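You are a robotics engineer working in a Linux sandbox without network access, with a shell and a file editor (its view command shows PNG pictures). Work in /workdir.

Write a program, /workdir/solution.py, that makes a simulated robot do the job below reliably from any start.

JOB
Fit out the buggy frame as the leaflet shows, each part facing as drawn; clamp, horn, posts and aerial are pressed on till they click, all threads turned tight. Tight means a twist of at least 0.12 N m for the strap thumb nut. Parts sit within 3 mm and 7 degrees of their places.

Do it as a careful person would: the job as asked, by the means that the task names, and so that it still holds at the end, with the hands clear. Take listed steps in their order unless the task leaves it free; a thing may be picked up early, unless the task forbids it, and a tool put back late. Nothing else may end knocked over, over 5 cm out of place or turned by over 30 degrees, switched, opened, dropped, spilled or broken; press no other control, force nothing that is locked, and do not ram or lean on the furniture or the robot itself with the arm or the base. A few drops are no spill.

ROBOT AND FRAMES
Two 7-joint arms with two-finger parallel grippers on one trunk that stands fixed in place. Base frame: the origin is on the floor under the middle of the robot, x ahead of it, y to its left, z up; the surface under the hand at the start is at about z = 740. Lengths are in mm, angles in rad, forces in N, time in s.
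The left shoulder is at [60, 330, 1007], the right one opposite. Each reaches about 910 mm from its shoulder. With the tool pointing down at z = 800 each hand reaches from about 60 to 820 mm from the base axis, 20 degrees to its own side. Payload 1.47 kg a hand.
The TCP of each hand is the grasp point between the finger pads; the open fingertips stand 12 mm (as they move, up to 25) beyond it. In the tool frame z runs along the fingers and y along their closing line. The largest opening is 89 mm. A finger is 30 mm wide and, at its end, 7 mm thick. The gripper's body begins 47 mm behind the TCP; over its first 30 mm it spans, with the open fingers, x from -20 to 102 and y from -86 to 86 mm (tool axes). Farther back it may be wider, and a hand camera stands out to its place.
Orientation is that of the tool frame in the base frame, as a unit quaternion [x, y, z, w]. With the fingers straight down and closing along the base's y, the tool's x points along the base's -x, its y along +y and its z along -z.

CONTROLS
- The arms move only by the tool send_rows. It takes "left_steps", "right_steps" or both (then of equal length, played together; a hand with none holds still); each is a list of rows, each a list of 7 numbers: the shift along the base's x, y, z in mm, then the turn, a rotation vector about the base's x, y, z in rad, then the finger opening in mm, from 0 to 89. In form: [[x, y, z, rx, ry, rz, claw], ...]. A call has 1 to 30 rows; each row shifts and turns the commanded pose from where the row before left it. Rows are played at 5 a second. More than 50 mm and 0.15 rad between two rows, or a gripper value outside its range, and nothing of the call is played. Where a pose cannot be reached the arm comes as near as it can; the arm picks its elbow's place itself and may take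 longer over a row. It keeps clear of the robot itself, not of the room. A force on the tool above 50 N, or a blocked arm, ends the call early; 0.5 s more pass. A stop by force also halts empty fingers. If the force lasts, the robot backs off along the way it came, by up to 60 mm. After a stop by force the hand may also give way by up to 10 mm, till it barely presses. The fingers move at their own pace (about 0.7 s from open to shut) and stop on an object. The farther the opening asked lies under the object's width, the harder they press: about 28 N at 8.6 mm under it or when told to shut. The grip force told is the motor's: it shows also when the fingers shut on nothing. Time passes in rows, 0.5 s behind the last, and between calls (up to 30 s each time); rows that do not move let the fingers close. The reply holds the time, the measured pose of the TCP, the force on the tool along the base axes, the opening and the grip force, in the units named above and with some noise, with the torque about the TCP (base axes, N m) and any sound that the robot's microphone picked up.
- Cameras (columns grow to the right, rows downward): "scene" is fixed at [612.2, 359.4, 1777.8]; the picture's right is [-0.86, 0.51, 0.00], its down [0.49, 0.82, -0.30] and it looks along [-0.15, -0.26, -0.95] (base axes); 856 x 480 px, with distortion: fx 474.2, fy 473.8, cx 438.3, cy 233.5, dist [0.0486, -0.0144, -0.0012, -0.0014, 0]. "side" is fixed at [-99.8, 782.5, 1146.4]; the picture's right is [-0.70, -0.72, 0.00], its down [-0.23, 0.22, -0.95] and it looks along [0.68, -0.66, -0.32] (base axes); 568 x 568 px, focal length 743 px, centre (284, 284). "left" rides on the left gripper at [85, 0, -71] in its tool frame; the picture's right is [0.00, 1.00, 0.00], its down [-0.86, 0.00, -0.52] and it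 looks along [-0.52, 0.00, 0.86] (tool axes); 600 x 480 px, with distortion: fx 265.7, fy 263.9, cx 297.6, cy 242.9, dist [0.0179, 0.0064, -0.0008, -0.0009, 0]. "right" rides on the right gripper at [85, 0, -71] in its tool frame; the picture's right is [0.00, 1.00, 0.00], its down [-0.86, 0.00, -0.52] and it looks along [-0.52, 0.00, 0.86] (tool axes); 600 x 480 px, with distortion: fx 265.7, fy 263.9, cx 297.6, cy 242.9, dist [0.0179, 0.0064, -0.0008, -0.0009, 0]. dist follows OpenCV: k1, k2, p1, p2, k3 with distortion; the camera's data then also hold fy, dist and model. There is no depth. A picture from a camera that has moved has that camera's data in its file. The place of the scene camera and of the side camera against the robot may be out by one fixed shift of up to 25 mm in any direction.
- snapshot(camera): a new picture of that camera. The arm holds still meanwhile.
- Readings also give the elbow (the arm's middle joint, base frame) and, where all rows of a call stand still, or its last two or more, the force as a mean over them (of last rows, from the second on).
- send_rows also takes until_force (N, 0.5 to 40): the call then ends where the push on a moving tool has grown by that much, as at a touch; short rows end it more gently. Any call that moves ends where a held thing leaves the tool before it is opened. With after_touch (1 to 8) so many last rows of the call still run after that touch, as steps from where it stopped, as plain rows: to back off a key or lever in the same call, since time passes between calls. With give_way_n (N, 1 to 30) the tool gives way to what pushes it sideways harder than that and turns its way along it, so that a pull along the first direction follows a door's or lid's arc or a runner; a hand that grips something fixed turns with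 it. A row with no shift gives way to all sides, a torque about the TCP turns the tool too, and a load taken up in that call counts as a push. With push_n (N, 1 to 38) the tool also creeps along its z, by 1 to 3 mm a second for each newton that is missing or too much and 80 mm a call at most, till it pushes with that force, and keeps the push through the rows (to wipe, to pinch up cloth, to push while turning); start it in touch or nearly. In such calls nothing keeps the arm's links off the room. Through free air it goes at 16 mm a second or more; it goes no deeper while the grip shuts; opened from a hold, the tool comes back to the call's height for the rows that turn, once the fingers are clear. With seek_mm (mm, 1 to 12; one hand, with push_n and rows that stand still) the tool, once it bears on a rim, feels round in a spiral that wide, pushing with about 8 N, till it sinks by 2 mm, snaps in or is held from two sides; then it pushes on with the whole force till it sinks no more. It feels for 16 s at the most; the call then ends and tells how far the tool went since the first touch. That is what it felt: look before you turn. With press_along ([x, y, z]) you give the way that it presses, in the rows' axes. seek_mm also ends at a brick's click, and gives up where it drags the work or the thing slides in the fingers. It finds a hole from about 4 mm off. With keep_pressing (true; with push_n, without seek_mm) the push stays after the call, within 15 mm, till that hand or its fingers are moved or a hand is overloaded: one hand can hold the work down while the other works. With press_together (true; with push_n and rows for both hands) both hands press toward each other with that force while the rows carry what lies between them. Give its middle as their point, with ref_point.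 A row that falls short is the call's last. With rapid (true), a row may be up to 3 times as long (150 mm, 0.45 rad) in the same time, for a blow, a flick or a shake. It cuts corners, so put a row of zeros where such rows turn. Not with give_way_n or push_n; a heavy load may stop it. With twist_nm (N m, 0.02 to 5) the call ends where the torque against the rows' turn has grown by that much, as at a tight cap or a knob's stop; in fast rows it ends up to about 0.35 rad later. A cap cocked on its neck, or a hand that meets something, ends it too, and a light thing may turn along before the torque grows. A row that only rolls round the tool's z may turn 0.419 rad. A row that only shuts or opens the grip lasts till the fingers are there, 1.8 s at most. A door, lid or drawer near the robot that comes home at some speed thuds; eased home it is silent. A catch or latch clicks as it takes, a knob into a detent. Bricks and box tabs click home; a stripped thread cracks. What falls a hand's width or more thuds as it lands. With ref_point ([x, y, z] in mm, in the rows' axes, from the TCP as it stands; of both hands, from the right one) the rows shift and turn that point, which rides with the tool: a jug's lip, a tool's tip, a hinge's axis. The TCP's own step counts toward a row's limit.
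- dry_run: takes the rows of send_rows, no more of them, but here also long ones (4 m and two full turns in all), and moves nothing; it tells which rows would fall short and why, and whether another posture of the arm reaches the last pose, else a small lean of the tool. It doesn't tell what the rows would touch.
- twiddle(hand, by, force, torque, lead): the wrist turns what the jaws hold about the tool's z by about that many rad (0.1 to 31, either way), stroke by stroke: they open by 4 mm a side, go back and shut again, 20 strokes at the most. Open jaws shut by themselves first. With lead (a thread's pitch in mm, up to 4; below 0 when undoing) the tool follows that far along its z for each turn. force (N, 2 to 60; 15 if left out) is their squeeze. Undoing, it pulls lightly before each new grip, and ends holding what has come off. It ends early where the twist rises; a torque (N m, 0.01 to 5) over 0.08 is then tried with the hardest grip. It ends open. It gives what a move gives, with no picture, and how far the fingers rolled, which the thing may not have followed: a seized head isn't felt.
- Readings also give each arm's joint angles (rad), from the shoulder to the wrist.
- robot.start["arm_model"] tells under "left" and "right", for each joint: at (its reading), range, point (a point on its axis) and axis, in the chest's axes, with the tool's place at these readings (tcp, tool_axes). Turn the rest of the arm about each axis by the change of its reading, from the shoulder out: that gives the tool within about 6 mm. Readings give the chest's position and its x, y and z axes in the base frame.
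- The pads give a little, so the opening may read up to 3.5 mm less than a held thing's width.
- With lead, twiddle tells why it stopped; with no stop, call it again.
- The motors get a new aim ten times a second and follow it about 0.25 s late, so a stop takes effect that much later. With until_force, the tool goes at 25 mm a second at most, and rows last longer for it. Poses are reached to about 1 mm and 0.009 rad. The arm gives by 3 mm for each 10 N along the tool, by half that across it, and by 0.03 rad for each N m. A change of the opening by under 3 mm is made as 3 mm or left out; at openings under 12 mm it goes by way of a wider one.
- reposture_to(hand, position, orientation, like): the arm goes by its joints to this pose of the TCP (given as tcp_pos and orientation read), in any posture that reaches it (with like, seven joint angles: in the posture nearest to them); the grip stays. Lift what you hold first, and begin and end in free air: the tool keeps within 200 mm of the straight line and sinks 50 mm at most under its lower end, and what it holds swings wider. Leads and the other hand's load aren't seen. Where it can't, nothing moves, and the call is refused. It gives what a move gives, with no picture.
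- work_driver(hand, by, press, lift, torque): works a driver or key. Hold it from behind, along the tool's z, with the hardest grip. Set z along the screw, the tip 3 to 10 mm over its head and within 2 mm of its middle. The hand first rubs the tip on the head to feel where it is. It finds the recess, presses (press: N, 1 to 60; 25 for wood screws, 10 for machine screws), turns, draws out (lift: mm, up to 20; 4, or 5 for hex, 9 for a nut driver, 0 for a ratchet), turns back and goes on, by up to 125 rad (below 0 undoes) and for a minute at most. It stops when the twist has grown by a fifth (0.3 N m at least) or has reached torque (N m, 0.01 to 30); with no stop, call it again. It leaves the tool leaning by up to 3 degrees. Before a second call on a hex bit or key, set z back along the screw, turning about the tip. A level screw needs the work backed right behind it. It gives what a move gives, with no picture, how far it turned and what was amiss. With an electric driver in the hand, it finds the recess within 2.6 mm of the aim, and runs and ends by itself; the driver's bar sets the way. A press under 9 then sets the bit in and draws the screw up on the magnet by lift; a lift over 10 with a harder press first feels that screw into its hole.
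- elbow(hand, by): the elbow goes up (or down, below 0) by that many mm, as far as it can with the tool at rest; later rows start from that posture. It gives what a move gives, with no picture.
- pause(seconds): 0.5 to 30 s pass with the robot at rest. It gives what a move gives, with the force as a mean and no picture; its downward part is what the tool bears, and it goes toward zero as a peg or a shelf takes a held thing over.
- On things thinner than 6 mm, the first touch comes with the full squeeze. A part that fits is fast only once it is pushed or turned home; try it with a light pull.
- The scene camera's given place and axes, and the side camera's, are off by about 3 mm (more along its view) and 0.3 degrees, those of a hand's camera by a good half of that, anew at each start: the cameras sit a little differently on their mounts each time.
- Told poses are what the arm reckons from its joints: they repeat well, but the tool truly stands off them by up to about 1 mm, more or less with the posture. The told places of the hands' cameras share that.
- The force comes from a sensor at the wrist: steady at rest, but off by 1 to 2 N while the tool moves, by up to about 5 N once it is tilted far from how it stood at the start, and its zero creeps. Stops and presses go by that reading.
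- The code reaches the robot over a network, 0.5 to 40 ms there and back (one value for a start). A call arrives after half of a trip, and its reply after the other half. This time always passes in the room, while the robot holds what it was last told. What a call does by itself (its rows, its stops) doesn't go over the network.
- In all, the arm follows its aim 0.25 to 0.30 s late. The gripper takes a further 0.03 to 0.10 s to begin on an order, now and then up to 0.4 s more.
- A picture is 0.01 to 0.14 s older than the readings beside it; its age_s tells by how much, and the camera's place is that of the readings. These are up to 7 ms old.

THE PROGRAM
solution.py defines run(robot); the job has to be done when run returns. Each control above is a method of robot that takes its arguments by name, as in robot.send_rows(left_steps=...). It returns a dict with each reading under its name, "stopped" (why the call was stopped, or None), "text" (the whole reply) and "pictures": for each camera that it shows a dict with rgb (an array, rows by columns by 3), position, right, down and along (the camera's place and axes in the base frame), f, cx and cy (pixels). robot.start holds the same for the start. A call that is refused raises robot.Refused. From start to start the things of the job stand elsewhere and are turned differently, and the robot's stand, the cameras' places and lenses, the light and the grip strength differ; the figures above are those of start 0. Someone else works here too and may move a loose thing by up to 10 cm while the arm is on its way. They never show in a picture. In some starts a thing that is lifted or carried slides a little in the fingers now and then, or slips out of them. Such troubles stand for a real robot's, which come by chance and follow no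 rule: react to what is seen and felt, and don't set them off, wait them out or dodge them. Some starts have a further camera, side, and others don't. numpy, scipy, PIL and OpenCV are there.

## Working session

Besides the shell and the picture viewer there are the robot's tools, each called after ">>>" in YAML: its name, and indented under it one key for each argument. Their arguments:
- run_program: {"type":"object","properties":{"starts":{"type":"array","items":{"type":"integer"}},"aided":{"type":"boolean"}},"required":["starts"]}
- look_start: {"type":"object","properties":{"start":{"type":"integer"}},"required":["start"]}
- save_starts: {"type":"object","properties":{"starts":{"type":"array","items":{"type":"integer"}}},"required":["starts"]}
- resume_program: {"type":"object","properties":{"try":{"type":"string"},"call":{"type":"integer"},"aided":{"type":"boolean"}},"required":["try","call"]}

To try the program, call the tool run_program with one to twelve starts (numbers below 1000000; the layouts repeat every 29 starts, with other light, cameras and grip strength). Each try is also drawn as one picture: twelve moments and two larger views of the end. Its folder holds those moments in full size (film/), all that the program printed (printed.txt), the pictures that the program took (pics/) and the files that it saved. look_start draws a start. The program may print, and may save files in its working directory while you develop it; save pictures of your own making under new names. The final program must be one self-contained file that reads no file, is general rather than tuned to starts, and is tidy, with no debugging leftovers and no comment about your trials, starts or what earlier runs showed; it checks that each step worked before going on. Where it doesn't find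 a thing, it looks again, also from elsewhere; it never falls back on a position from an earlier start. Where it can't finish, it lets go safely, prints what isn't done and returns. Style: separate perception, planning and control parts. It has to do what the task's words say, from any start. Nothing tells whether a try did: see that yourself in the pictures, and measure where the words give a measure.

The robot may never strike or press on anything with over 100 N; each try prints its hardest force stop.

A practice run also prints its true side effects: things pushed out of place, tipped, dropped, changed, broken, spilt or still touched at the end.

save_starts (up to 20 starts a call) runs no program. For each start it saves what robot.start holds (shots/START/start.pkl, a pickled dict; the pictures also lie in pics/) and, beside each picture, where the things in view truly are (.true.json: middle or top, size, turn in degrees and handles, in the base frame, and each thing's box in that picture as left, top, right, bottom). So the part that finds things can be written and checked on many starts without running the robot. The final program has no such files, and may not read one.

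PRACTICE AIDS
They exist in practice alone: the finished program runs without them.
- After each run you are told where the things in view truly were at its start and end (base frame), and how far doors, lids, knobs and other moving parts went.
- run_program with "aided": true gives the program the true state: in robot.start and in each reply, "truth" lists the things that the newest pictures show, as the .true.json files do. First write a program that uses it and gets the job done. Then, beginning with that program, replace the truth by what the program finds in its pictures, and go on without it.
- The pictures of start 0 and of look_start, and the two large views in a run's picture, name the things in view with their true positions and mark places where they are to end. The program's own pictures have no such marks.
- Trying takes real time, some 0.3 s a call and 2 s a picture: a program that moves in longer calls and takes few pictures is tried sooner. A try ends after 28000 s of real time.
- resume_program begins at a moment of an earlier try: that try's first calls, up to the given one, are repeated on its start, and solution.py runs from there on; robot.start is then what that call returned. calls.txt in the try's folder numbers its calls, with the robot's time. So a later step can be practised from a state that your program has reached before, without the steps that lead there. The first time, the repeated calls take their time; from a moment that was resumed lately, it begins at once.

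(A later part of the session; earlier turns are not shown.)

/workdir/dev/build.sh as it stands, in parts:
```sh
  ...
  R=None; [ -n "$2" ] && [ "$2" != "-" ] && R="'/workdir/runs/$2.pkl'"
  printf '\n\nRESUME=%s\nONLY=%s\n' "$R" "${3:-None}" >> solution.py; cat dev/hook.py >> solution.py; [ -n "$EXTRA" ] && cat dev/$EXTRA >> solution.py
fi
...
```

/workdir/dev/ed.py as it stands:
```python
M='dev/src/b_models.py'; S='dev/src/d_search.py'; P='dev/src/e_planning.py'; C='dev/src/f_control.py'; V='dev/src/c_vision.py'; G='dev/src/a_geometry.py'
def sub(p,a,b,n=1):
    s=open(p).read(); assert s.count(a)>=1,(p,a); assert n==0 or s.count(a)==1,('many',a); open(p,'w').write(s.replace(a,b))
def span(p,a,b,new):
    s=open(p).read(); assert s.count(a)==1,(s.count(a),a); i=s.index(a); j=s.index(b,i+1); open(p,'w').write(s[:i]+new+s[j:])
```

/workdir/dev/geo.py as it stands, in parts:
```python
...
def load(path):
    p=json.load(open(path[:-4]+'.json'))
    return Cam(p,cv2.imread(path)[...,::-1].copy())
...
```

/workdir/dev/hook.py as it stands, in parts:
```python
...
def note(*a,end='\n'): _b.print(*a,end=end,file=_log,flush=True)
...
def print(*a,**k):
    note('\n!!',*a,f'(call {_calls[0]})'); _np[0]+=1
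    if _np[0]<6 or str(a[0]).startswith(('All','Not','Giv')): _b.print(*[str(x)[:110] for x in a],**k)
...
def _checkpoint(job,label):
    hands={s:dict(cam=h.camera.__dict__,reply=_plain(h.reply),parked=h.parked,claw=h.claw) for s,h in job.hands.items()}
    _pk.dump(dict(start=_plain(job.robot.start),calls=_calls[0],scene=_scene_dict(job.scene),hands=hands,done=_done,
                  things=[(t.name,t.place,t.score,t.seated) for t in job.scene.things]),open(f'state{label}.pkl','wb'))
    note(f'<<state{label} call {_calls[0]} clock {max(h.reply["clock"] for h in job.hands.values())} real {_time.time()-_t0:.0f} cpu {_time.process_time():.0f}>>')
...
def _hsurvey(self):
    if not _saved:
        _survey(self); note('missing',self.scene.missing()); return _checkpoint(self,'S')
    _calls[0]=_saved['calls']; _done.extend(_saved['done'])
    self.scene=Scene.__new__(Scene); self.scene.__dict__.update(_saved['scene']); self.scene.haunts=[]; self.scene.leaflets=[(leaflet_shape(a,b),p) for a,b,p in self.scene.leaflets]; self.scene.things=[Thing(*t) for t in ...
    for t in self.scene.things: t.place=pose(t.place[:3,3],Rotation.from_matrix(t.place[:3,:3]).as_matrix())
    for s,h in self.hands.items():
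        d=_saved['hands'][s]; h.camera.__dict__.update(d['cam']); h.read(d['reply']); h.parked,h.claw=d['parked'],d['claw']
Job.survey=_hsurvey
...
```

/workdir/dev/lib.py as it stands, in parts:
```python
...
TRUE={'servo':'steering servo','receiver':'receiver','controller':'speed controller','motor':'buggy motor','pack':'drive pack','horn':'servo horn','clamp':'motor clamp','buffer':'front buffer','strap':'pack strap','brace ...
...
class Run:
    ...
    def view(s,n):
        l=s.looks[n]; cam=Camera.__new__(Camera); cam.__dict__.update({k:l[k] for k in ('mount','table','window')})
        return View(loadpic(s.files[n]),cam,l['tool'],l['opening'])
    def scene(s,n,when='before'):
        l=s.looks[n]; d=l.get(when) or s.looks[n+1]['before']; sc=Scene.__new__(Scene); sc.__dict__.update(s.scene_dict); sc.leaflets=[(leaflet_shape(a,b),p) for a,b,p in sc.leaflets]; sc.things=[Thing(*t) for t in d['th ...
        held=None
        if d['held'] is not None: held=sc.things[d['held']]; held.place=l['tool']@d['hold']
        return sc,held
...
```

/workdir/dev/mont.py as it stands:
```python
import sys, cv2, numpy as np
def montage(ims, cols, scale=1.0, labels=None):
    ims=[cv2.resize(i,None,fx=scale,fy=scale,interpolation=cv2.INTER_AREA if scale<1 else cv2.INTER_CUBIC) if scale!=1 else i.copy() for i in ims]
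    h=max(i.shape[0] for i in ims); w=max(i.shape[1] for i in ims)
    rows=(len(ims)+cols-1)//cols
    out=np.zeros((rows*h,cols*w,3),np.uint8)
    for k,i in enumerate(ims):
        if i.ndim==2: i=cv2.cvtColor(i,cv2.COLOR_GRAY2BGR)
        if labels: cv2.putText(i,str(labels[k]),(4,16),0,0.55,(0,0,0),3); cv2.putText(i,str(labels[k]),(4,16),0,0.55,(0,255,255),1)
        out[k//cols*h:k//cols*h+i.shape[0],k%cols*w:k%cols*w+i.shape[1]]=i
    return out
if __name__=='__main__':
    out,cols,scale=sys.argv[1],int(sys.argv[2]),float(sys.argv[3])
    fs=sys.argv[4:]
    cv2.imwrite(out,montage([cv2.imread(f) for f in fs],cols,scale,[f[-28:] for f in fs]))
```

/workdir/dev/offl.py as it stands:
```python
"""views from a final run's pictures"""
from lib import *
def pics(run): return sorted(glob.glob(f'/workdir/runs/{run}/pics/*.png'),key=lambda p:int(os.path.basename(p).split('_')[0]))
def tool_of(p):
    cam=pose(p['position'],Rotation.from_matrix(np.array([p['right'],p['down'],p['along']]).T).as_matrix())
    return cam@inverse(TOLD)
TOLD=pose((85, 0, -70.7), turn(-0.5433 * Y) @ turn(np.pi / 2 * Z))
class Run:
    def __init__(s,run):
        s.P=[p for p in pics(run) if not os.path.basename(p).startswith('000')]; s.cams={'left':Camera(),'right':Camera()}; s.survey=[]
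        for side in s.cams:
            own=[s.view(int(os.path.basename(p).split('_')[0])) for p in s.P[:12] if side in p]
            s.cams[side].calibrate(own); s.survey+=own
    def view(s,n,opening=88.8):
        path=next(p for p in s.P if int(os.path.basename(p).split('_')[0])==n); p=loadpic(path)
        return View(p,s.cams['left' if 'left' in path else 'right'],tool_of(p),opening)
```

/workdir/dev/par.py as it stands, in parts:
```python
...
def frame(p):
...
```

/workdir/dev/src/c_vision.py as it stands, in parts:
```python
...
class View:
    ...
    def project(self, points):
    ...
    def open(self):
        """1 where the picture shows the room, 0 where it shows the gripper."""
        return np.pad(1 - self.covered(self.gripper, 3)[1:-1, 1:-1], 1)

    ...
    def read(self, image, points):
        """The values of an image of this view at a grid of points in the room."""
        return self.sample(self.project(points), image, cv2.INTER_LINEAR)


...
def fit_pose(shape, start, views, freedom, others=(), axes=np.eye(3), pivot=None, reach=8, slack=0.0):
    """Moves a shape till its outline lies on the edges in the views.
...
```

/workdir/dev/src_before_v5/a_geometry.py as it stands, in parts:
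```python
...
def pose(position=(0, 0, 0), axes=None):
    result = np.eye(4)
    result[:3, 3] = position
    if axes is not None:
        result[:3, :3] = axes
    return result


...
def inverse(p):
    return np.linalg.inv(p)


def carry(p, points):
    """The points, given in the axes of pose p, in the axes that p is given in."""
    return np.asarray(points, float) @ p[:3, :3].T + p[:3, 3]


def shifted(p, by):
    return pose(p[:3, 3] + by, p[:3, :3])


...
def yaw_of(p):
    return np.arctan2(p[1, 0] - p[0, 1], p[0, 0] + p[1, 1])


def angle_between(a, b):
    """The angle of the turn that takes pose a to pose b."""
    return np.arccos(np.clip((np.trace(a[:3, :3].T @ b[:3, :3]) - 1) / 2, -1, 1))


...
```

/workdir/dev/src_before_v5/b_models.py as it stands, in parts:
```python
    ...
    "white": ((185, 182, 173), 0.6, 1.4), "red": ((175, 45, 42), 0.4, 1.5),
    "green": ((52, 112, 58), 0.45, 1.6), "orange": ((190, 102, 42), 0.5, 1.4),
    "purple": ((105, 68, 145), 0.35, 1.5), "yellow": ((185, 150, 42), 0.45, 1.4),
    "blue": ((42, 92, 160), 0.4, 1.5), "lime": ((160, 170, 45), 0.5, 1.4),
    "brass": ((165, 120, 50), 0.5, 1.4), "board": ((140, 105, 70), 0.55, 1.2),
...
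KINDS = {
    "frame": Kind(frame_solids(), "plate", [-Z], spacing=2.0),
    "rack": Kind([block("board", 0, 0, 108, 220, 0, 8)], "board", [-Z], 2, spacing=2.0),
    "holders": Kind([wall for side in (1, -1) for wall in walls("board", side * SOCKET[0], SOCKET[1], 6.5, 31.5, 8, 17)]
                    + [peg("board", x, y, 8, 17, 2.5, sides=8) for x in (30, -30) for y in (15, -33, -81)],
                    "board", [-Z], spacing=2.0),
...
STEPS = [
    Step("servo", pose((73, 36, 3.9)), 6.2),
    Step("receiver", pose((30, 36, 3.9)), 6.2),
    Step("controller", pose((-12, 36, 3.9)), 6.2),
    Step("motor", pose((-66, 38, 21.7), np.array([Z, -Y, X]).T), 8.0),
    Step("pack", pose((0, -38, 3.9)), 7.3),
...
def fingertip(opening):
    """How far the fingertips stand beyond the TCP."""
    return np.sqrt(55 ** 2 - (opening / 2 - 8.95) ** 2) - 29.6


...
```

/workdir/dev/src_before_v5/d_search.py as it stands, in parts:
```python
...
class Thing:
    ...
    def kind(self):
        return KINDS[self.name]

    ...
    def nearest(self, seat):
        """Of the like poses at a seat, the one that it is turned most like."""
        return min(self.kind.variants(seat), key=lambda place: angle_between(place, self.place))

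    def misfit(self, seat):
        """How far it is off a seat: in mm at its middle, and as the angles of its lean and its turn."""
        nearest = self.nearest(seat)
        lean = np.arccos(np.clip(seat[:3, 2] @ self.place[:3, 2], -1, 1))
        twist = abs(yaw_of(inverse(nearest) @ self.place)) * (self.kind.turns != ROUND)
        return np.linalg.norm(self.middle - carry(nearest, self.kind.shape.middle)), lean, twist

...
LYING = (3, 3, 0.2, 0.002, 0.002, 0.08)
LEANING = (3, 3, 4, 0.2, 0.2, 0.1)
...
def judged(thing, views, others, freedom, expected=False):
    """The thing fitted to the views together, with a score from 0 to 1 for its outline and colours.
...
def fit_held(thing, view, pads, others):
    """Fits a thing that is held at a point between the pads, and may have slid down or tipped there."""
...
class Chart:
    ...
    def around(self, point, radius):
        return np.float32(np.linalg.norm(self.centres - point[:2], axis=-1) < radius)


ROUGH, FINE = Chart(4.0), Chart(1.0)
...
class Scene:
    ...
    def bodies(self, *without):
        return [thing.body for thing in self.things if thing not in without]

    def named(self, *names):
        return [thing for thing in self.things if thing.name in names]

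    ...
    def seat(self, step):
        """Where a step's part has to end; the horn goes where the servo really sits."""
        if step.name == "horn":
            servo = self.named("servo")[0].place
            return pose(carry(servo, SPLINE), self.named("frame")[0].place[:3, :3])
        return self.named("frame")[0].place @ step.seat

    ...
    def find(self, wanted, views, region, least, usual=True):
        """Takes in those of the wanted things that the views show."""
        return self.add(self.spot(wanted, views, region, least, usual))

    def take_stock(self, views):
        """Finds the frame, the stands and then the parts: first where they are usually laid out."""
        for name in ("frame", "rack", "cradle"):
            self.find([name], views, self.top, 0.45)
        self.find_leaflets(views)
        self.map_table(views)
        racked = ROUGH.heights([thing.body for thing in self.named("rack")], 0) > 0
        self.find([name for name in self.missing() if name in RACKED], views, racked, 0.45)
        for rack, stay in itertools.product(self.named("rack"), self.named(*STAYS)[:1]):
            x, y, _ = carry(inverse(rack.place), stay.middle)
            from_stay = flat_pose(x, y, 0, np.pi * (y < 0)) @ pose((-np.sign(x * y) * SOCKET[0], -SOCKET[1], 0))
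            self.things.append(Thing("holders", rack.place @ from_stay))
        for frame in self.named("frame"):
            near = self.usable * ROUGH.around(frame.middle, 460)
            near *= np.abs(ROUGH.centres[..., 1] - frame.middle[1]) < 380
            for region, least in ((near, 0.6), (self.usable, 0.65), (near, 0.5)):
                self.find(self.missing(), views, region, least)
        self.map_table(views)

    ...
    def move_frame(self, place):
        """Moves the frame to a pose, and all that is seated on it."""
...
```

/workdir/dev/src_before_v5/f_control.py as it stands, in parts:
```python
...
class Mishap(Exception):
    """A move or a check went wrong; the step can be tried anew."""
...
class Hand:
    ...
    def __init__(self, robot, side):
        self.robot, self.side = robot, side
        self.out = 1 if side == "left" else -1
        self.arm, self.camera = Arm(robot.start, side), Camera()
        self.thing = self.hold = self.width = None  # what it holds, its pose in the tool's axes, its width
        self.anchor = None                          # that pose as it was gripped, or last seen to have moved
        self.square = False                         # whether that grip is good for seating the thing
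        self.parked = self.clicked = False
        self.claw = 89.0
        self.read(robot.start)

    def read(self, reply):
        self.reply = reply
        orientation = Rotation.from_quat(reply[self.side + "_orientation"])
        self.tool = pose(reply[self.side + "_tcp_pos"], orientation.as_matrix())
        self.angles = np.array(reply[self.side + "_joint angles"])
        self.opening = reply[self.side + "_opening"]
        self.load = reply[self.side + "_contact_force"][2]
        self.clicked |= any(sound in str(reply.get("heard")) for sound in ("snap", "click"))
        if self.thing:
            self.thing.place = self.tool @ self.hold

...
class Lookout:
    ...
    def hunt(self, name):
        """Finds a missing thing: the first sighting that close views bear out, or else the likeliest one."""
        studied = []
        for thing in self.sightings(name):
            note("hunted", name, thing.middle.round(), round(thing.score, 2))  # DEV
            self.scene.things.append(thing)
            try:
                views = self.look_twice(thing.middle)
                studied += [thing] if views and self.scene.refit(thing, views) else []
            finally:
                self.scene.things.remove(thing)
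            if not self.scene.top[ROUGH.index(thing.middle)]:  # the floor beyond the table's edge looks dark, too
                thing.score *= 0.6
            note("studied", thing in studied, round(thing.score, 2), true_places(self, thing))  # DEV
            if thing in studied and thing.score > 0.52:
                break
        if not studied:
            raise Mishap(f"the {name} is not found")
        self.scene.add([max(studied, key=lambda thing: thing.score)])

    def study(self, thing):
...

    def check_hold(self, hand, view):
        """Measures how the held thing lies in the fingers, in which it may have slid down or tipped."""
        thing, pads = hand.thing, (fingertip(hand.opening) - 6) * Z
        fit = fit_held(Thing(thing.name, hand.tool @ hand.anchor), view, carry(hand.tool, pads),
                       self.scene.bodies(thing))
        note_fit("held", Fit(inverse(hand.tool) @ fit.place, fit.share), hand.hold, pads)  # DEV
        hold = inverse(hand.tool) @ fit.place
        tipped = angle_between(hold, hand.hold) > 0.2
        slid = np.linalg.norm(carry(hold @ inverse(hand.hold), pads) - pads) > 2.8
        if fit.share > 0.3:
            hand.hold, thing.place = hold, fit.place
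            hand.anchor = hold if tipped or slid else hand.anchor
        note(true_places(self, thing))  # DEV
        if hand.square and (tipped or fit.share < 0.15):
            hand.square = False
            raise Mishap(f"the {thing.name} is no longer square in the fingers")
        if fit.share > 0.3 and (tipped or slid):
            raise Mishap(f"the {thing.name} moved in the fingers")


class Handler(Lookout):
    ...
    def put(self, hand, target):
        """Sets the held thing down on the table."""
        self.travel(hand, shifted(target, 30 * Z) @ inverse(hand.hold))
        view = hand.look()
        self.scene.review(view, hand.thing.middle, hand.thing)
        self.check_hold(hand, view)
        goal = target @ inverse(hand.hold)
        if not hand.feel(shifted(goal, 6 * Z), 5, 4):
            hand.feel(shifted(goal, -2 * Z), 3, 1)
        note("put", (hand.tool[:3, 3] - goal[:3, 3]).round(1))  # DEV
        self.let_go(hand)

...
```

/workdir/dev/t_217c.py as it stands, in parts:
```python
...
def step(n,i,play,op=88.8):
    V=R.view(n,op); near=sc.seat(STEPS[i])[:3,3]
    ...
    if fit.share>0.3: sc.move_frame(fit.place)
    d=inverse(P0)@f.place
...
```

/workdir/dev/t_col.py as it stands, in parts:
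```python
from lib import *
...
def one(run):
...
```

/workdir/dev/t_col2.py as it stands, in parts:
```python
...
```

```bash
cd /workdir; python3 - <<'E'
import sys; sys.path.insert(0,'dev')
from ed import *
sub(M,'"green": ((52, 112, 58), 0.45, 1.6)','"green": ((60, 108, 56), 0.45, 1.6)')
sub(M,'"purple": ((105, 68, 145), 0.35, 1.5)','"purple": ((88, 58, 95), 0.4, 1.9)')
sub(M,'"blue": ((42, 92, 160), 0.4, 1.5)','"blue": ((48, 86, 140), 0.4, 1.7)')
sub(S,'''        for name in ("frame", "rack", "cradle"):
            self.find([name], views, self.top, 0.45)
''','''        for frame in self.find(["frame"], views, self.top, 0.45):
            for name, reach in (("rack", 460), ("cradle", 360)):
                self.find([name], views, self.top * ROUGH.around(frame.middle, reach), 0.45)
''')
E
cd dev; export OMP_NUM_THREADS=1 OPENBLAS_NUM_THREADS=1; for k in 0 1; do nohup python3 t_col.py /workdir/out/colB $k > /workdir/out/colB$k.txt 2>&1 & done
cat > t_249.py <<'E'
from lib import *
from mont import montage
D=Run('062_start249'); sc,_=D.scene(12); ims=[]
for s,p in sc.leaflets: print(s.lows[0,1].round(),s.highs[0,1].round(),p[:3,3].round(),round(np.degrees(yaw_of(p)),1), carry(p,np.array([(0,s.lows[0,1],0),(0,s.highs[0,1],0)])).round())
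for n in (12,13,14,10,11,8):
    v=D.view(n); im=np.uint8(np.clip(v.rgb[...,::-1],0,255)).copy(); print(n,v.tool[:3,3].round(),v.tool[:3,2].round(2))
    for s,p in sc.leaflets:
        for y in (s.lows[0,1],s.highs[0,1]):
            for a,b in (((0,y,0),(158,y,300)),((0,y,0),(158,y,0)),((0,s.lows[0,1],0),(0,s.highs[0,1],0))):
                P=carry(p,np.linspace(a,b,60)); P=P[(P-v.eye)@v.place[:3,2]>15]
                for q in v.project(P): cv2.circle(im,tuple(np.clip(q,-999,999).astype(int)),1,(0,0,255),-1)
    ims.append(im)
cv2.imwrite('/workdir/out/m.png',montage(ims,3,0.85))
E
python3 t_249.py
```

```text
-374.0 50.0 [689.  12. 740.] 1.0 [[ 695. -362.  740.]
 [ 688.   62.  740.]]
-762.0 -518.0 [650.   0. 740.] 0.0 [[ 650. -762.  740.]
 [ 650. -518.  740.]]
12 [ 713. -451.  836.] [-0.01  0.   -1.  ]
13 [ 682. -452.  849.] [-0.  0. -1.]
14 [ 688. -477.  848.] [ 0.29 -0.05 -0.96]
10 [ 590. -131. 1040.] [ 0.41  0.   -0.91]
11 [ 590. -401. 1041.] [ 0.41 -0.   -0.91]
8 [ 541. -299. 1000.] [-0.  0. -1.]
```

View /workdir/out/m.png

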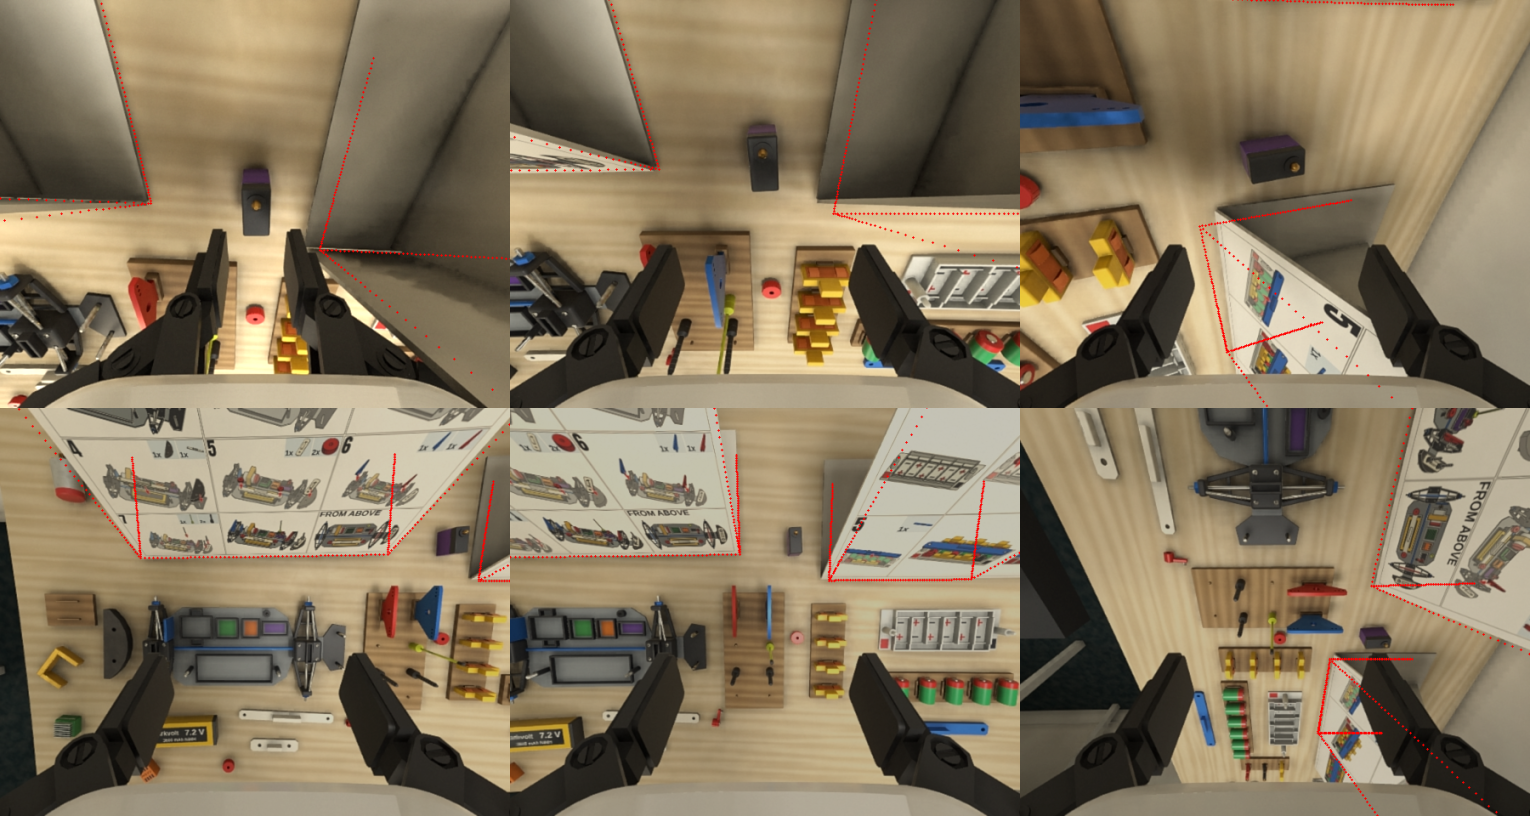

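```bash
cd /workdir; python3 - <<'E'
import sys; sys.path.insert(0,'dev')
from ed import *
sub(C,'''        self.claw = 89.0
        self.read(robot.start)
''','''        self.claw = 89.0
        self.sag = 0.0                              # how much lower the tool is than the arm tells
        self.read(robot.start)
''')
sub(C,'''        self.tool = pose(reply[self.side + "_tcp_pos"], orientation.as_matrix())
''','''        self.tool = pose(reply[self.side + "_tcp_pos"] - self.sag * Z, orientation.as_matrix())
''')
sub(C,'''    def check_hold(self, hand, view):''','''    def check_height(self, hand, point):
        """Corrects an arm's told height by the height at which its camera has just seen a point of the frame."""
        frame = self.scene.named("frame")[0]
        error = 0.6 * (carry(frame.place, point)[2] - point[2] - self.scene.level)
        error = np.clip(hand.sag + error, -3, 3) - hand.sag
        hand.sag += error
        hand.read(hand.reply)
        self.scene.move_frame(shifted(frame.place, -error * Z))
        note(f"sag {hand.sag:.1f}", end=" ")  # DEV

    def check_hold(self, hand, view):''')
sub(C,'''        self.check_hold(hand, view)
        return self.scene.seat(step) @ variant @ inverse(hand.hold)
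''','''        self.check_hold(hand, view)
        if play > 1:
            self.check_height(hand, step.seat[:3, 3])
        return self.scene.seat(step) @ variant @ inverse(hand.hold)
''')
sub(C,'''        if not studied:
            raise Mishap(f"the {name} is not found")
''','''        if not studied:
            self.scene.lost[name] = self.scene.lost.get(name, [])[-1:]  # no place stays ruled out
            raise Mishap(f"the {name} is not found")
''')
sub('dev/hook.py',"parked=h.parked,claw=h.claw) for","parked=h.parked,claw=h.claw,sag=h.sag) for")
sub('dev/hook.py',"h.camera.__dict__.update(d['cam']); h.read","h.camera.__dict__.update(d['cam']); h.sag=d.get('sag',0.); h.read")
E
cat dev/t_held.py; sleep 420; cat out/colB?.txt | grep -v '\[\]'; cat out/colB?.txt | wc -l
```

```text
from lib import *
for a in sys.argv[1:]:
    name,ns=a.split(':'); r=Run(name)
    ns=[n for n,l in enumerate(r.looks) if l['before']['held'] is not None] if ns=='all' else map(int,ns.split(','))
    for n in ns:
        v=r.view(n); sc,th=r.scene(n,'before'); before=th.place
        fit,slide=fit_held(th,v,carry(v.tool,(fingertip(v.opening)-6)*Z),sc.bodies(th)); th.place=fit.place
        T=[t for t in r.looks[n]['truth'] if t['name']==TRUE.get(th.name)]
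        e=min((carry(inverse(v.tool),t['centre'])-carry(inverse(v.tool),th.middle) for t in T),key=np.linalg.norm).round(1) if T else None
        if slide or fit.share<0.45 or not a.endswith('all') or angle_between(before,fit.place)>0.08: print(name[-3:],n,th.name,f'{fit.share:.2f}/{fit.count}','slide',slide,'turn',round(np.degrees(angle_between(before,fit.place))),'err',e)
060_start238 ['motor']
32
```

```bash
cd /workdir/dev; python3 t_col2.py /workdir/out/colB | cut -c1-75; python3 - <<'E'
from lib import *
A,B=[{r[0]:r for k in (0,1) for r in pickle.load(open(f'/workdir/out/col{x}{k}','rb'))} for x in 'AB']
for run in A:
    for n,p,s in B[run][3]:
        c=[(np.linalg.norm(p[:3,3]-q[:3,3]),q,t) for m,q,t in A[run][3] if m==n]
        if not c: print(run,n,'new',p[:3,3].round(),round(s,2)); continue
        d,q,t=min(c,key=lambda c:c[0]); a=np.degrees(angle_between(Thing(n,q).nearest(p),q))
        if d>5 or (a>10 and n!='holders'): print(run,n,q[:3,3].round(),round(t,2),'->',p[:3,3].round(),round(s,2),round(a))
E
```

```text
frame       score [0.64 0.66 0.69] med 0.73 match p10 0.38 med 0.52 rgb [ 9
rack        score [0.7  0.71 0.73] med 0.78 match p10 0.93 med 0.98 rgb [13
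cradle      score [0.57 0.66 0.67] med 0.74 match p10 0.87 med 0.94 rgb [11
servo       score [0.67 0.68 0.71] med 0.82 match p10 0.57 med 0.92 rgb [64
receiver    score [0.71 0.74 0.74] med 0.78 match p10 0.84 med 0.97 rgb [14
controller  score [0.56 0.57 0.67] med 0.74 match p10 0.69 med 0.93 rgb [49
motor       score [0.57 0.59 0.59] med 0.72 match p10 0.41 med 0.53 rgb [14
pack        score [0.75 0.78 0.79] med 0.83 match p10 0.70 med 0.91 rgb [18
horn        score [0.7  0.72 0.73] med 0.80 match p10 0.82 med 0.99 rgb [14
clamp       score [0.62 0.64 0.65] med 0.72 match p10 0.55 med 0.68 rgb [13
buffer      score [0.8  0.84 0.85] med 0.91 match p10 0.80 med 0.93 rgb [65
strap       score [0.61 0.61 0.64] med 0.76 match p10 0.77 med 0.93 rgb [19
brace       score [0.67 0.68 0.71] med 0.79 match p10 0.82 med 0.96 rgb [19
nut         score [0.66 0.69 0.7 ] med 0.85 match p10 0.94 med 1.00 rgb [15
tall stay   score [0.51 0.52 0.54] med 0.78 match p10 0.47 med 0.88 rgb [39
short stay  score [0.76 0.77 0.78] med 0.87 match p10 0.88 med 0.98 rgb [12
post        score [0.68 0.74 0.76] med 0.81 match p10 0.69 med 0.82 rgb [43
aerial      score [0.65 0.71 0.71] med 0.80 match p10 0.78 med 0.98 rgb [13
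060_start237 tall stay new [ 649. -307.  748.] 0.51
060_start237 servo new [ 358. -272.  740.] 0.67
061_start243 cradle [ 645. -514.  740.] 0.57 -> [704. 197. 740.] 0.57 81
053_start226 servo new [ 366. -222.  740.] 0.72
060_start236 tall stay new [ 630. -297.  748.] 0.52
```

```bash
cd /workdir/dev; cat > t_loose.py <<'E'
from lib import *
def errs(name,place,truth):
    th=Thing(name,place); T=[t for t in truth if t['name']==TRUE.get(name)]
    if not T: return None
    t=min(T,key=lambda t:np.linalg.norm(th.middle-t['centre']))
    tilt=np.degrees(np.arccos(np.clip(place[2,2],-1,1)))
    if name=='motor': tilt=abs(tilt-90); yaw=np.degrees(np.arctan2(place[1,2],place[0,2]))
    else: yaw=np.degrees(yaw_of(place))
    dy=(t['yaw']-yaw+45)%90-45
    return np.r_[t['centre']-th.middle,t['tilt']-tilt,dy*(name not in('nut','post')),t['tilt']]
names=['055_start223','055_start225','055_start229','055_start231','055_start232','059_start211','059_start217','059_start224','059_start227','059_start228','059_start230','062_start237','062_start243','062_start249','062_start252','062_start254']
if __name__=='__main__':
  k=int(sys.argv[1]); out=[]
  for name in names[k::2]:
    D=Run(name)
    for n,l in enumerate(D.looks[:-1]):
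        if not l['before']['things'] or not l['truth']: continue
        try:
            sc,th=D.scene(n,'before'); sa,_=D.scene(n,'after')
        except Exception: continue
        if th:
            if th.name=='aerial': continue
            v=D.view(n); sa,ta=D.scene(n,'after')
            if ta is None: continue
            others=sa.bodies(ta); pads=carry(v.tool,(fingertip(v.opening)-6)*Z); sh=th.kind.shape
            old=fit_held(Thing(th.name,th.place),v,pads,others); r=dict(run=name,n=n,kind='held',name=th.name,w=v.opening,old=(old.share,errs(th.name,old.place,l['truth'])))
            for key,fr in (('loose',(2.5,.8,2.5,.012,.15,.015)),('yaw',(1.5,.8,.5,.05,.1,.12))):
                f=old
                for _ in range(2): f=fit_pose(sh,f.place,[v],fr,[v.gripper+others],v.tool[:3,:3],carry(inverse(f.place),pads),8)
                r[key]=(f.share,errs(th.name,f.place,l['truth']),np.degrees(angle_between(f.place,old.place)),np.linalg.norm(Thing(th.name,f.place).middle-Thing(th.name,old.place).middle))
            out.append(r)
        elif len(sc.things)==len(sa.things):
            for a,b in zip(sc.things,sa.things):
                if a.name==b.name and a.score!=b.score and a.name!='aerial':
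                    v=D.view(n); others=sa.bodies(b); old=judged(b,[v],others,LYING,True); f=old
                    for _ in range(2): f=judged(f,[v],others,LEANING,True)
                    seated=any(s.name==b.name and b.misfit(sa.seat(s))[0]<8 for s in STEPS if s.name!='horn' or sa.named('servo'))
                    out.append(dict(run=name,n=n,kind='seated' if seated else 'lying',name=b.name,old=(old.score,errs(b.name,old.place,l['truth'])),loose=(f.score,errs(b.name,f.place,l['truth']),np.degrees(angle_between(f.place,old.place)),np.linalg.norm(f.middle-old.middle))))
    pickle.dump(out,open(f'/workdir/out/loose{k}.pkl','wb')); print(name,len(out),flush=True)
E
export OMP_NUM_THREADS=1 OPENBLAS_NUM_THREADS=1; for k in 0 1; do nohup python3 t_loose.py $k > /workdir/out/loose$k.txt 2>&1 & done; sleep 30; wait; cat /workdir/out/loose?.txt | tail -22
```

```text
055_start223 144
055_start229 260
055_start232 391
059_start217 524
059_start227 684
059_start230 837
062_start243 1002
062_start252 1088
055_start225 129
055_start231 287
059_start211 440
059_start224 614
059_start228 731
062_start237 822
062_start249 892
062_start254 988
```

```bash
cd /workdir/dev; cat > t_loose2.py <<'E'
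from lib import *
R=sum((pickle.load(open(f'/workdir/out/loose{k}.pkl','rb')) for k in (0,1)),[])
R=[r for r in R if r['old'][1] is not None]
print(len(R))
for kind in ('seated','lying'):
  print('=====',kind)
  for name in KINDS:
    E=[r for r in R if r['kind']==kind and r['name']==name]
    if not E: continue
    flat=[r for r in E if abs(r['old'][1][3])<2.5]; bent=[r for r in E if abs(r['old'][1][3])>=4]
    g=lambda L:np.sort([r['loose'][0]-r['old'][0] for r in L]).round(2)
    fl=[r for r in flat if r['loose'][0]-r['old'][0]>.08 and r['loose'][2]>4.5]
    print(f'{name:10s} flat n{len(flat)} flagged {len(fl)} | bent',[(int(r['old'][1][3]),round(r['loose'][0]-r['old'][0],2),round(r['loose'][2])) for r in bent][:9].__repr__().replace('np.float64',''))
E
python3 t_loose2.py
```

```text
2076
===== seated
servo      flat n16 flagged 0 | bent []
receiver   flat n16 flagged 0 | bent []
controller flat n20 flagged 1 | bent []
motor      flat n0 flagged 0 | bent [(100, (-0.0), 4), (10, (0.0), 4), (10, (0.02), 2), (10, (-0.01), 2), (10, (0.05), 6), (10, (-0.02), 4), (10, (-0.0), 6), (10, (0.05), 6), (10, (-0.0), 2)]
pack       flat n16 flagged 0 | bent []
horn       flat n26 flagged 4 | bent [(4, (-0.08), 6), (4, (-0.01), 4), (4, (0.04), 7), (4, (0.09), 10), (5, (0.03), 14), (5, (0.01), 5), (5, (0.06), 10), (-4, (-0.02), 5), (-4, (0.02), 2)]
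clamp      flat n61 flagged 2 | bent [(7, (0.09), 11), (7, (0.1), 10), (7, (0.07), 10), (7, (0.12), 11), (7, (0.09), 6), (7, (0.05), 14), (7, (0.05), 13), (7, (0.1), 12), (7, (0.12), 10)]
buffer     flat n10 flagged 0 | bent [(179, (-0.01), 1)]
strap      flat n15 flagged 0 | bent []
brace      flat n11 flagged 0 | bent []
tall stay  flat n23 flagged 1 | bent []
short stay flat n11 flagged 0 | bent []
===== lying
servo      flat n35 flagged 0 | bent []
receiver   flat n32 flagged 0 | bent []
controller flat n37 flagged 1 | bent [(-178, (0.06), 6), (-178, (0.0), 1), (-178, (-0.0), 1), (-178, (-0.0), 1), (-178, (0.01), 1), (-178, (-0.0), 1), (-179, (0.03), 5), (-179, (0.11), 2), (-179, (-0.02), 3)]
motor      flat n19 flagged 3 | bent [(97, (0.06), 5), (97, (0.11), 5), (14, (0.12), 5), (9, (0.3), 11), (143, (0.02), 5), (143, (0.03), 5), (143, (-0.08), 4), (145, (0.01), 2), (145, (0.02), 4)]
pack       flat n21 flagged 0 | bent [(15, (0.21), 18)]
horn       flat n58 flagged 3 | bent [(-6, (0.01), 3), (-6, (0.05), 4), (66, (0.13), 6), (121, (-0.01), 12), (122, (0.03), 5), (109, (-0.03), 11), (126, (0.01), 6), (126, (-0.02), 7), (28, (-0.08), 7)]
clamp      flat n41 flagged 0 | bent [(-146, (0.01), 0), (-146, (-0.0), 0), (-5, (-0.01), 0)]
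buffer     flat n29 flagged 0 | bent [(89, (0.0), 0), (5, (0.03), 4), (5, (0.03), 2), (179, (0.0), 0)]
strap      flat n29 flagged 0 | bent []
brace      flat n15 flagged 0 | bent [(-130, (0.27), 15)]
nut        flat n57 flagged 1 | bent [(-179, (-0.0), 2), (-179, (0.02), 5), (-179, (-0.01), 2)]
tall stay  flat n74 flagged 19 | bent [(-23, (0.01), 7), (-30, (-0.02), 4), (6, (0.07), 2), (74, (-0.01), 2), (74, (0.09), 9), (-103, (-0.08), 12), (-104, (-0.02), 6), (-104, (0.06), 9), (-18, (-0.01), 4)]
short stay flat n15 flagged 0 | bent [(9, (0.07), 10)]
post       flat n59 flagged 1 | bent []
```

```bash
cd /workdir/dev; cat > t_loose3.py <<'E'
from lib import *
R=sum((pickle.load(open(f'/workdir/out/loose{k}.pkl','rb')) for k in (0,1)),[])
R=[r for r in R if r['old'][1] is not None]
for kind in ('seated','lying'):
  print(kind); 
  E=[r for r in R if r['kind']==kind and r['name']=='motor']
  print(' '.join(f"[{r['run'][-3:]} z{r['old'][1][2]:.1f} {r['old'][0]:.2f}>{r['loose'][0]:.2f} {r['loose'][2]:.0f}d]" for r in sorted(E,key=lambda r:r['old'][0]-r['loose'][0])[:10]),len(E))
print('held')
def bad(e,name): return np.hypot(np.linalg.norm(e[:2]),0.25*np.hypot(e[3]*(name!='motor' and e[5]<60),e[4]*(e[5]<40 or name=='motor')))
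for name in KINDS:
    E=[r for r in R if r['kind']=='held' and r['name']==name and r['old'][0]>.1 and np.linalg.norm(r['old'][1][:3])<10 and abs(r['old'][1][3])<25 or (name=='motor'==r['name'] and r['kind']=='held')]
    if not E: continue
    s=f'{name:10s} n{len(E):3d} err {np.median([bad(r["old"][1],name) for r in E]):.1f} >2.5: {sum(bad(r["old"][1],name)>2.5 for r in E):2d}'
    for key in ('loose','yaw'):
      for gain in (.1,.2):
        F=[r for r in E if r[key][0]-r['old'][0]>gain]; d=np.array([bad(r[key][1],name)-bad(r['old'][1],name) for r in F])
        s+=f' | {key}{gain} n{len(F):2d} +{(d<-.7).sum():2d} -{(d>.7).sum():2d}'
    print(s)
E
python3 t_loose3.py
```

```text
seated
[243 z2.8 0.64>0.86 12d] [252 z0.1 0.53>0.63 3d] [225 z0.0 0.58>0.67 5d] [252 z-0.1 0.65>0.71 4d] [217 z0.3 0.72>0.77 5d] [254 z-0.2 0.63>0.68 4d] [224 z0.0 0.76>0.81 5d] [230 z-0.6 0.64>0.69 3d] [232 z0.2 0.74>0.78 6d] [217 z0.4 0.71>0.76 6d] 60
lying
[243 z2.9 0.47>0.77 11d] [225 z-0.0 0.36>0.49 8d] [227 z-0.1 0.65>0.77 5d] [252 z0.0 0.39>0.51 6d] [223 z-1.4 0.44>0.56 5d] [254 z-0.0 0.48>0.57 6d] [225 z0.1 0.51>0.59 7d] [228 z0.1 0.70>0.77 4d] [225 z-0.2 0.42>0.49 8d] [237 z0.1 0.59>0.66 4d] 34
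held
servo      n 75 err 1.3 >2.5:  5 | loose0.1 n 9 + 1 - 2 | loose0.2 n 0 + 0 - 0 | yaw0.1 n 6 + 0 - 2 | yaw0.2 n 0 + 0 - 0
receiver   n 70 err 0.9 >2.5:  1 | loose0.1 n 1 + 0 - 0 | loose0.2 n 1 + 0 - 0 | yaw0.1 n 0 + 0 - 0 | yaw0.2 n 0 + 0 - 0
controller n 77 err 1.2 >2.5:  8 | loose0.1 n 2 + 0 - 1 | loose0.2 n 2 + 0 - 1 | yaw0.1 n 4 + 0 - 0 | yaw0.2 n 0 + 0 - 0
motor      n 98 err 0.7 >2.5:  3 | loose0.1 n 9 + 3 - 3 | loose0.2 n 3 + 3 - 0 | yaw0.1 n 4 + 0 - 1 | yaw0.2 n 0 + 0 - 0
pack       n 59 err 0.9 >2.5:  0 | loose0.1 n 0 + 0 - 0 | loose0.2 n 0 + 0 - 0 | yaw0.1 n 0 + 0 - 0 | yaw0.2 n 0 + 0 - 0
horn       n128 err 1.0 >2.5: 13 | loose0.1 n19 + 4 - 9 | loose0.2 n 5 + 1 - 3 | yaw0.1 n32 + 6 - 4 | yaw0.2 n14 + 4 - 1
clamp      n161 err 1.0 >2.5:  9 | loose0.1 n18 + 5 - 4 | loose0.2 n 2 + 1 - 1 | yaw0.1 n24 + 5 - 3 | yaw0.2 n 2 + 0 - 0
buffer     n 45 err 0.7 >2.5:  1 | loose0.1 n 2 + 0 - 0 | loose0.2 n 0 + 0 - 0 | yaw0.1 n 2 + 0 - 0 | yaw0.2 n 0 + 0 - 0
strap      n 55 err 0.9 >2.5:  0 | loose0.1 n 2 + 0 - 0 | loose0.2 n 0 + 0 - 0 | yaw0.1 n 7 + 0 - 0 | yaw0.2 n 1 + 0 - 0
brace      n 42 err 0.9 >2.5:  1 | loose0.1 n 5 + 3 - 0 | loose0.2 n 3 + 2 - 0 | yaw0.1 n 7 + 3 - 0 | yaw0.2 n 4 + 2 - 0
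nut        n128 err 1.0 >2.5:  6 | loose0.1 n 6 + 0 - 4 | loose0.2 n 0 + 0 - 0 | yaw0.1 n 8 + 0 - 0 | yaw0.2 n 0 + 0 - 0
tall stay  n 60 err 0.7 >2.5:  1 | loose0.1 n 7 + 0 - 4 | loose0.2 n 0 + 0 - 0 | yaw0.1 n 6 + 0 - 4 | yaw0.2 n 0 + 0 - 0
short stay n 42 err 0.7 >2.5:  1 | loose0.1 n 0 + 0 - 0 | loose0.2 n 0 + 0 - 0 | yaw0.1 n 0 + 0 - 0 | yaw0.2 n 0 + 0 - 0
post       n105 err 0.9 >2.5:  7 | loose0.1 n 1 + 0 - 0 | loose0.2 n 1 + 0 - 0 | yaw0.1 n 0 + 0 - 0 | yaw0.2 n 0 + 0 - 0
```

```bash
cd /workdir/dev; python3 - <<'E'
from lib import *
R=sum((pickle.load(open(f'/workdir/out/loose{k}.pkl','rb')) for k in (0,1)),[])
for r in R:
    if r['old'][1] is None: continue
    if r['kind']!='held' and r['loose'][0]-r['old'][0]>.15: print(r['run'][-3:],r['n'],r['kind'],r['name'],'%.2f>%.2f'%(r['old'][0],r['loose'][0]),r['old'][1].round(1),'->',r['loose'][1].round(1))
print()
for r in R:
    if r['old'][1] is None or r['kind']!='held' or np.linalg.norm(r['old'][1][:3])>10: continue
    k=max(('yaw',.2),('loose',.25),key=lambda k:r[k[0]][0]-k[1])
    if r[k[0]][0]-r['old'][0]>k[1]: print(r['run'][-3:],r['n'],k[0],r['name'],round(r['w']),'%.2f>%.2f'%(r['old'][0],r[k[0]][0]),r['old'][1].round(1),'->',r[k[0]][1].round(1))
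E
```

```text
232 50 lying pack 0.59>0.80 [ 1.3 -2.6  5.3 16.   0.5 16. ] -> [-0.9 -1.  -0.4 -1.8  0.2 16. ]
232 132 lying tall stay 0.70>0.88 [-1.6 -0.6 -0.5  0.   8.9 90. ] -> [-5.1 -0.2  1.7 -4.9 10.6 90. ]
232 137 lying tall stay 0.72>0.88 [-1.6 -0.5 -0.5  0.   8.9 90. ] -> [-4.9 -0.2  1.5 -4.6 10.4 90. ]
232 142 lying tall stay 0.71>0.87 [-1.7 -0.7 -0.5  0.   9.  90. ] -> [-5.1 -0.4  1.7 -4.6 10.3 90. ]
232 147 lying tall stay 0.71>0.90 [-1.6 -0.6 -0.5  0.   8.8 90. ] -> [-4.7 -0.2  0.8 -5.8 10.2 90. ]
232 152 lying tall stay 0.70>0.87 [-1.4 -0.6 -0.5  0.   9.  90. ] -> [-5.1 -0.2  1.8 -4.8 10.6 90. ]
232 157 lying tall stay 0.70>0.88 [-1.6 -0.5 -0.5  0.   8.8 90. ] -> [-5.  -0.2  1.7 -4.6 10.1 90. ]
232 162 lying tall stay 0.70>0.88 [-1.3 -0.6 -0.5  0.   9.  90. ] -> [-4.8 -0.2  1.6 -4.6 10.5 90. ]
232 167 lying tall stay 0.69>0.88 [-1.2 -0.7 -0.5  0.   8.8 90. ] -> [-4.8 -0.3  1.7 -4.9 10.4 90. ]
232 172 lying tall stay 0.70>0.89 [-1.3 -0.6 -0.5  0.   8.9 90. ] -> [-4.4 -0.4  0.6 -6.1  9.4 90. ]
232 177 lying tall stay 0.70>0.88 [-1.7 -0.7 -0.5  0.   9.1 90. ] -> [-5.  -0.4  1.4 -4.8 10.2 90. ]
232 182 lying tall stay 0.71>0.89 [-1.1 -0.5 -0.5  0.   8.8 90. ] -> [-4.2 -0.3  0.8 -5.8 10.  90. ]
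232 187 lying tall stay 0.71>0.88 [-1.5 -0.7 -0.5  0.   9.1 90. ] -> [-4.8 -0.5  1.6 -4.7 10.4 90. ]
232 192 lying tall stay 0.71>0.88 [-1.4 -0.7 -0.5  0.   8.8 90. ] -> [-4.8 -0.3  1.3 -5.2 10.3 90. ]
232 197 lying tall stay 0.71>0.87 [-1.5 -0.5 -0.5  0.   8.8 90. ] -> [-5.  -0.1  1.7 -4.6 10.4 90. ]
232 202 lying tall stay 0.71>0.87 [-1.5 -0.7 -0.5  0.   9.  90. ] -> [-4.9 -0.4  1.7 -4.6 10.2 90. ]
232 207 lying tall stay 0.70>0.88 [-1.4 -0.7 -0.5  0.   8.9 90. ] -> [-5.  -0.4  1.9 -4.7 10.6 90. ]
227 194 lying tall stay 0.74>0.94 [-1.6 -0.3 -0.4  0.   4.7 90. ] -> [-2.4 -0.2  2.9  0.3  4.5 90. ]
230 105 lying brace 0.55>0.82 [   2.1   -0.3    0.3 -130.6    1.5    0. ] -> [   2.4    1.1   -0.  -145.4    3.6    0. ]
243 28 lying motor 0.47>0.77 [-3.  -0.5  2.9 10.   3.  10. ] -> [-1.2 -0.1  0.1 -0.7 -0.2 10. ]
243 32 seated motor 0.64>0.86 [ 0.  -2.2  2.8 11.9 -1.4 12. ] -> [ 0.5  0.1 -0.8  0.5  0.5 12. ]
243 111 seated clamp 0.57>0.77 [ 0.6  0.1  0.9 -0.7 -0.   7. ] -> [ 2.2  0.3  1.7 -2.9  1.6  7. ]
243 187 seated clamp 0.52>0.68 [1.  0.2 0.8 0.9 1.  8. ] -> [ 2.8  2.4  1.3 -5.8  2.5  8. ]
252 12 lying servo 0.70>0.86 [ 1.3  0.1  0.5 -0.  -1.6  0. ] -> [ 2.3  1.9  4.7 -0.4 -0.7  0. ]
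231 82 lying clamp 0.65>0.81 [-0.2 -1.3  0.7 -0.  -1.2  0. ] -> [-1.4 -1.6  2.6 -0.3 -0.2  0. ]
231 156 lying tall stay 0.75>0.95 [-0.1 -0.4 -0.2 -0.   6.5 90. ] -> [ 1.9 -0.5  1.6  0.7  6.3 90. ]
231 170 lying tall stay 0.77>0.96 [ 0.1 -0.1 -0.2  0.  13.  90. ] -> [ 1.1  1.5  1.5  0.9 12.6 90. ]
211 243 lying tall stay 0.67>0.97 [  1.2  -9.    4.4  -3.  -34.5  82. ] -> [-0.6 -1.8  0.9 -1.2 40.1 82. ]
237 116 lying horn 0.59>0.77 [-0.7 -0.9  0.3 -0.6  3.4 23. ] -> [ 1.3  2.1  2.4 -0.1  1.6 23. ]
237 141 lying clamp 0.55>0.73 [ 1.4 -1.5  0.5 -0.   0.2  0. ] -> [-1.1 -0.6  4.3 -1.5 -0.   0. ]
237 169 lying nut 0.71>0.88 [-0.  -0.1  0.1 -0.   0.   0. ] -> [-1.2 -2.3  3.7 -3.2  0.   0. ]
254 86 lying clamp 0.58>0.77 [ 1.4  2.   0.7 -0.1 -0.4  0. ] -> [ 0.9  3.2  3.4 -0.1 -0.3  0. ]

223 101 loose clamp 60 0.50>0.98 [  1.8   1.1  -2.1   5.3  -0.8 112. ] -> [  0.3  -0.    1.6   0.8  -1.4 112. ]
217 32 loose controller 32 0.55>0.89 [  0.3   0.7   0.1  -0.1 -38.   90. ] -> [  0.3   0.8   0.1   0.6 -38.1  90. ]
227 120 yaw strap 8 0.61>0.82 [-0.8  0.2 -0.1 -1.  -0.2  0. ] -> [-0.6  0.4 -1.3 -1.7 -0.2  0. ]
227 145 yaw brace 8 0.55>0.82 [ 0.3 -0.7 -0.  -0.5 -0.4  1. ] -> [-0.7 -0.4 -2.   0.8 -0.3  1. ]
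243 29 loose motor 36 0.50>0.87 [-3.9  0.3  2.9  7.   0.8 10. ] -> [-1.4  0.7  0.  -0.5  0.7 10. ]
243 30 loose motor 36 0.49>0.87 [ 0.3 -3.2  3.4  6.3  1.1  7. ] -> [ 0.2 -0.3  0.4 -0.2  0.5  7. ]
243 31 loose motor 36 0.42>0.82 [ 0.3 -3.2  2.6  7.4  0.4  8. ] -> [ 0.4 -0.2 -0.5 -0.3  0.6  8. ]
243 46 yaw horn 14 0.66>0.95 [-1.6 -0.1  1.8  0.4  0.1  1. ] -> [-1.3  0.   1.4 -1.3  0.3  1. ]
243 47 yaw horn 14 0.69>0.97 [-2.  -0.7  1.7  1.9  0.1  2. ] -> [-1.6 -0.6  1.3  0.1  0.1  2. ]
243 61 yaw clamp 60 0.59>0.80 [-0.6 -0.8  0.7 -0.7  0.5  0. ] -> [-1.1 -1.1  2.3 -2.3  1.4  0. ]
252 77 loose horn 14 0.46>0.82 [-0.3  0.3 -0.3  1.9  1.3  2. ] -> [-0.1 -0.5  0.7 -0.4  1.   2. ]
225 39 loose controller 34 0.65>0.97 [-0.4 -0.3 -0.3 -1.2 -0.2 90. ] -> [ 1.3 -0.2  1.2 -6.2 -0.  90. ]
225 89 yaw horn 14 0.58>0.79 [-0.9  0.7 -0.7 -0.3 -0.7  1. ] -> [-0.8  0.5 -0.8 -2.9 -0.6  1. ]
225 90 yaw horn 14 0.57>0.78 [-0.6  0.6 -0.9  2.6 -0.1  3. ] -> [-0.6  0.4 -1.  -0.5 -0.5  3. ]
224 96 yaw horn 18 0.36>0.99 [-0.6 -5.6  1.6 -0.3 17.7 90. ] -> [-0.9 -1.5  0.9  2.3 15.3 90. ]
224 106 yaw horn 14 0.38>0.70 [-0.1  0.  -0.7  1.7  5.   2. ] -> [-0.2 -0.4 -0.8 -1.3 -0.8  2. ]
224 107 yaw horn 14 0.39>0.84 [-0.1  0.1  0.8  1.7  6.   2. ] -> [-1.  -0.6 -0.6 -4.3 -0.4  2. ]
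224 108 yaw horn 14 0.41>0.83 [ 0.4  0.2 -0.5  0.3  6.1  1. ] -> [-0.6 -0.4 -1.1 -3.9 -0.4  1. ]
224 109 yaw horn 14 0.41>0.90 [-0.7  0.1  0.2  0.6  5.8  1. ] -> [-0.8 -0.5  0.6 -3.3 -0.1  1. ]
224 167 yaw brace 28 0.65>0.88 [ 0.6 -0.5  0.4  5.5 -0.1  9. ] -> [ 0.5  0.2 -0.5  0.3  0.2  9. ]
224 168 yaw brace 28 0.65>0.97 [ 0.8 -1.   1.1  4.6  0.4  5. ] -> [ 0.6 -0.3  0.1 -1.4  0.5  5. ]
228 290 yaw brace 8 0.62>0.86 [-0.3  0.2 -0.3 -2.8  0.1  0. ] -> [-0.4  0.  -1.3 -1.8  0.1  0. ]
237 112 loose horn 32 0.52>0.91 [-1.3 -0.2  0.1  0.2  8.8 90. ] -> [-4.5 -0.8  3.7 -8.3  9.1 90. ]
237 118 yaw horn 14 0.30>0.67 [ 2.3 -0.9 -0.9  4.7  7.9  5. ] -> [ 2.1 -0.1 -0.7  4.2  2.2  5. ]
237 119 yaw horn 14 0.19>0.60 [ 1.7 -0.7 -0.9  4.   7.3  5. ] -> [ 1.8  0.2 -1.   2.2  1.3  5. ]
237 120 yaw horn 14 0.46>0.91 [-0.1  1.   2.   2.8  5.8  5. ] -> [-1.8 -0.2  2.9  0.4  0.8  5. ]
254 57 yaw horn 32 0.52>0.78 [ 2.7 -6.1  1.6  5.5 11.7  6. ] -> [ 2.1 -6.8  2.1  0.3 15.9  6. ]
254 88 yaw clamp 60 0.45>0.65 [ 0.6  1.2  0.9  1.3 -1.   2. ] -> [ 0.6  0.3  2.4 -1.2 -1.4  2. ]
```

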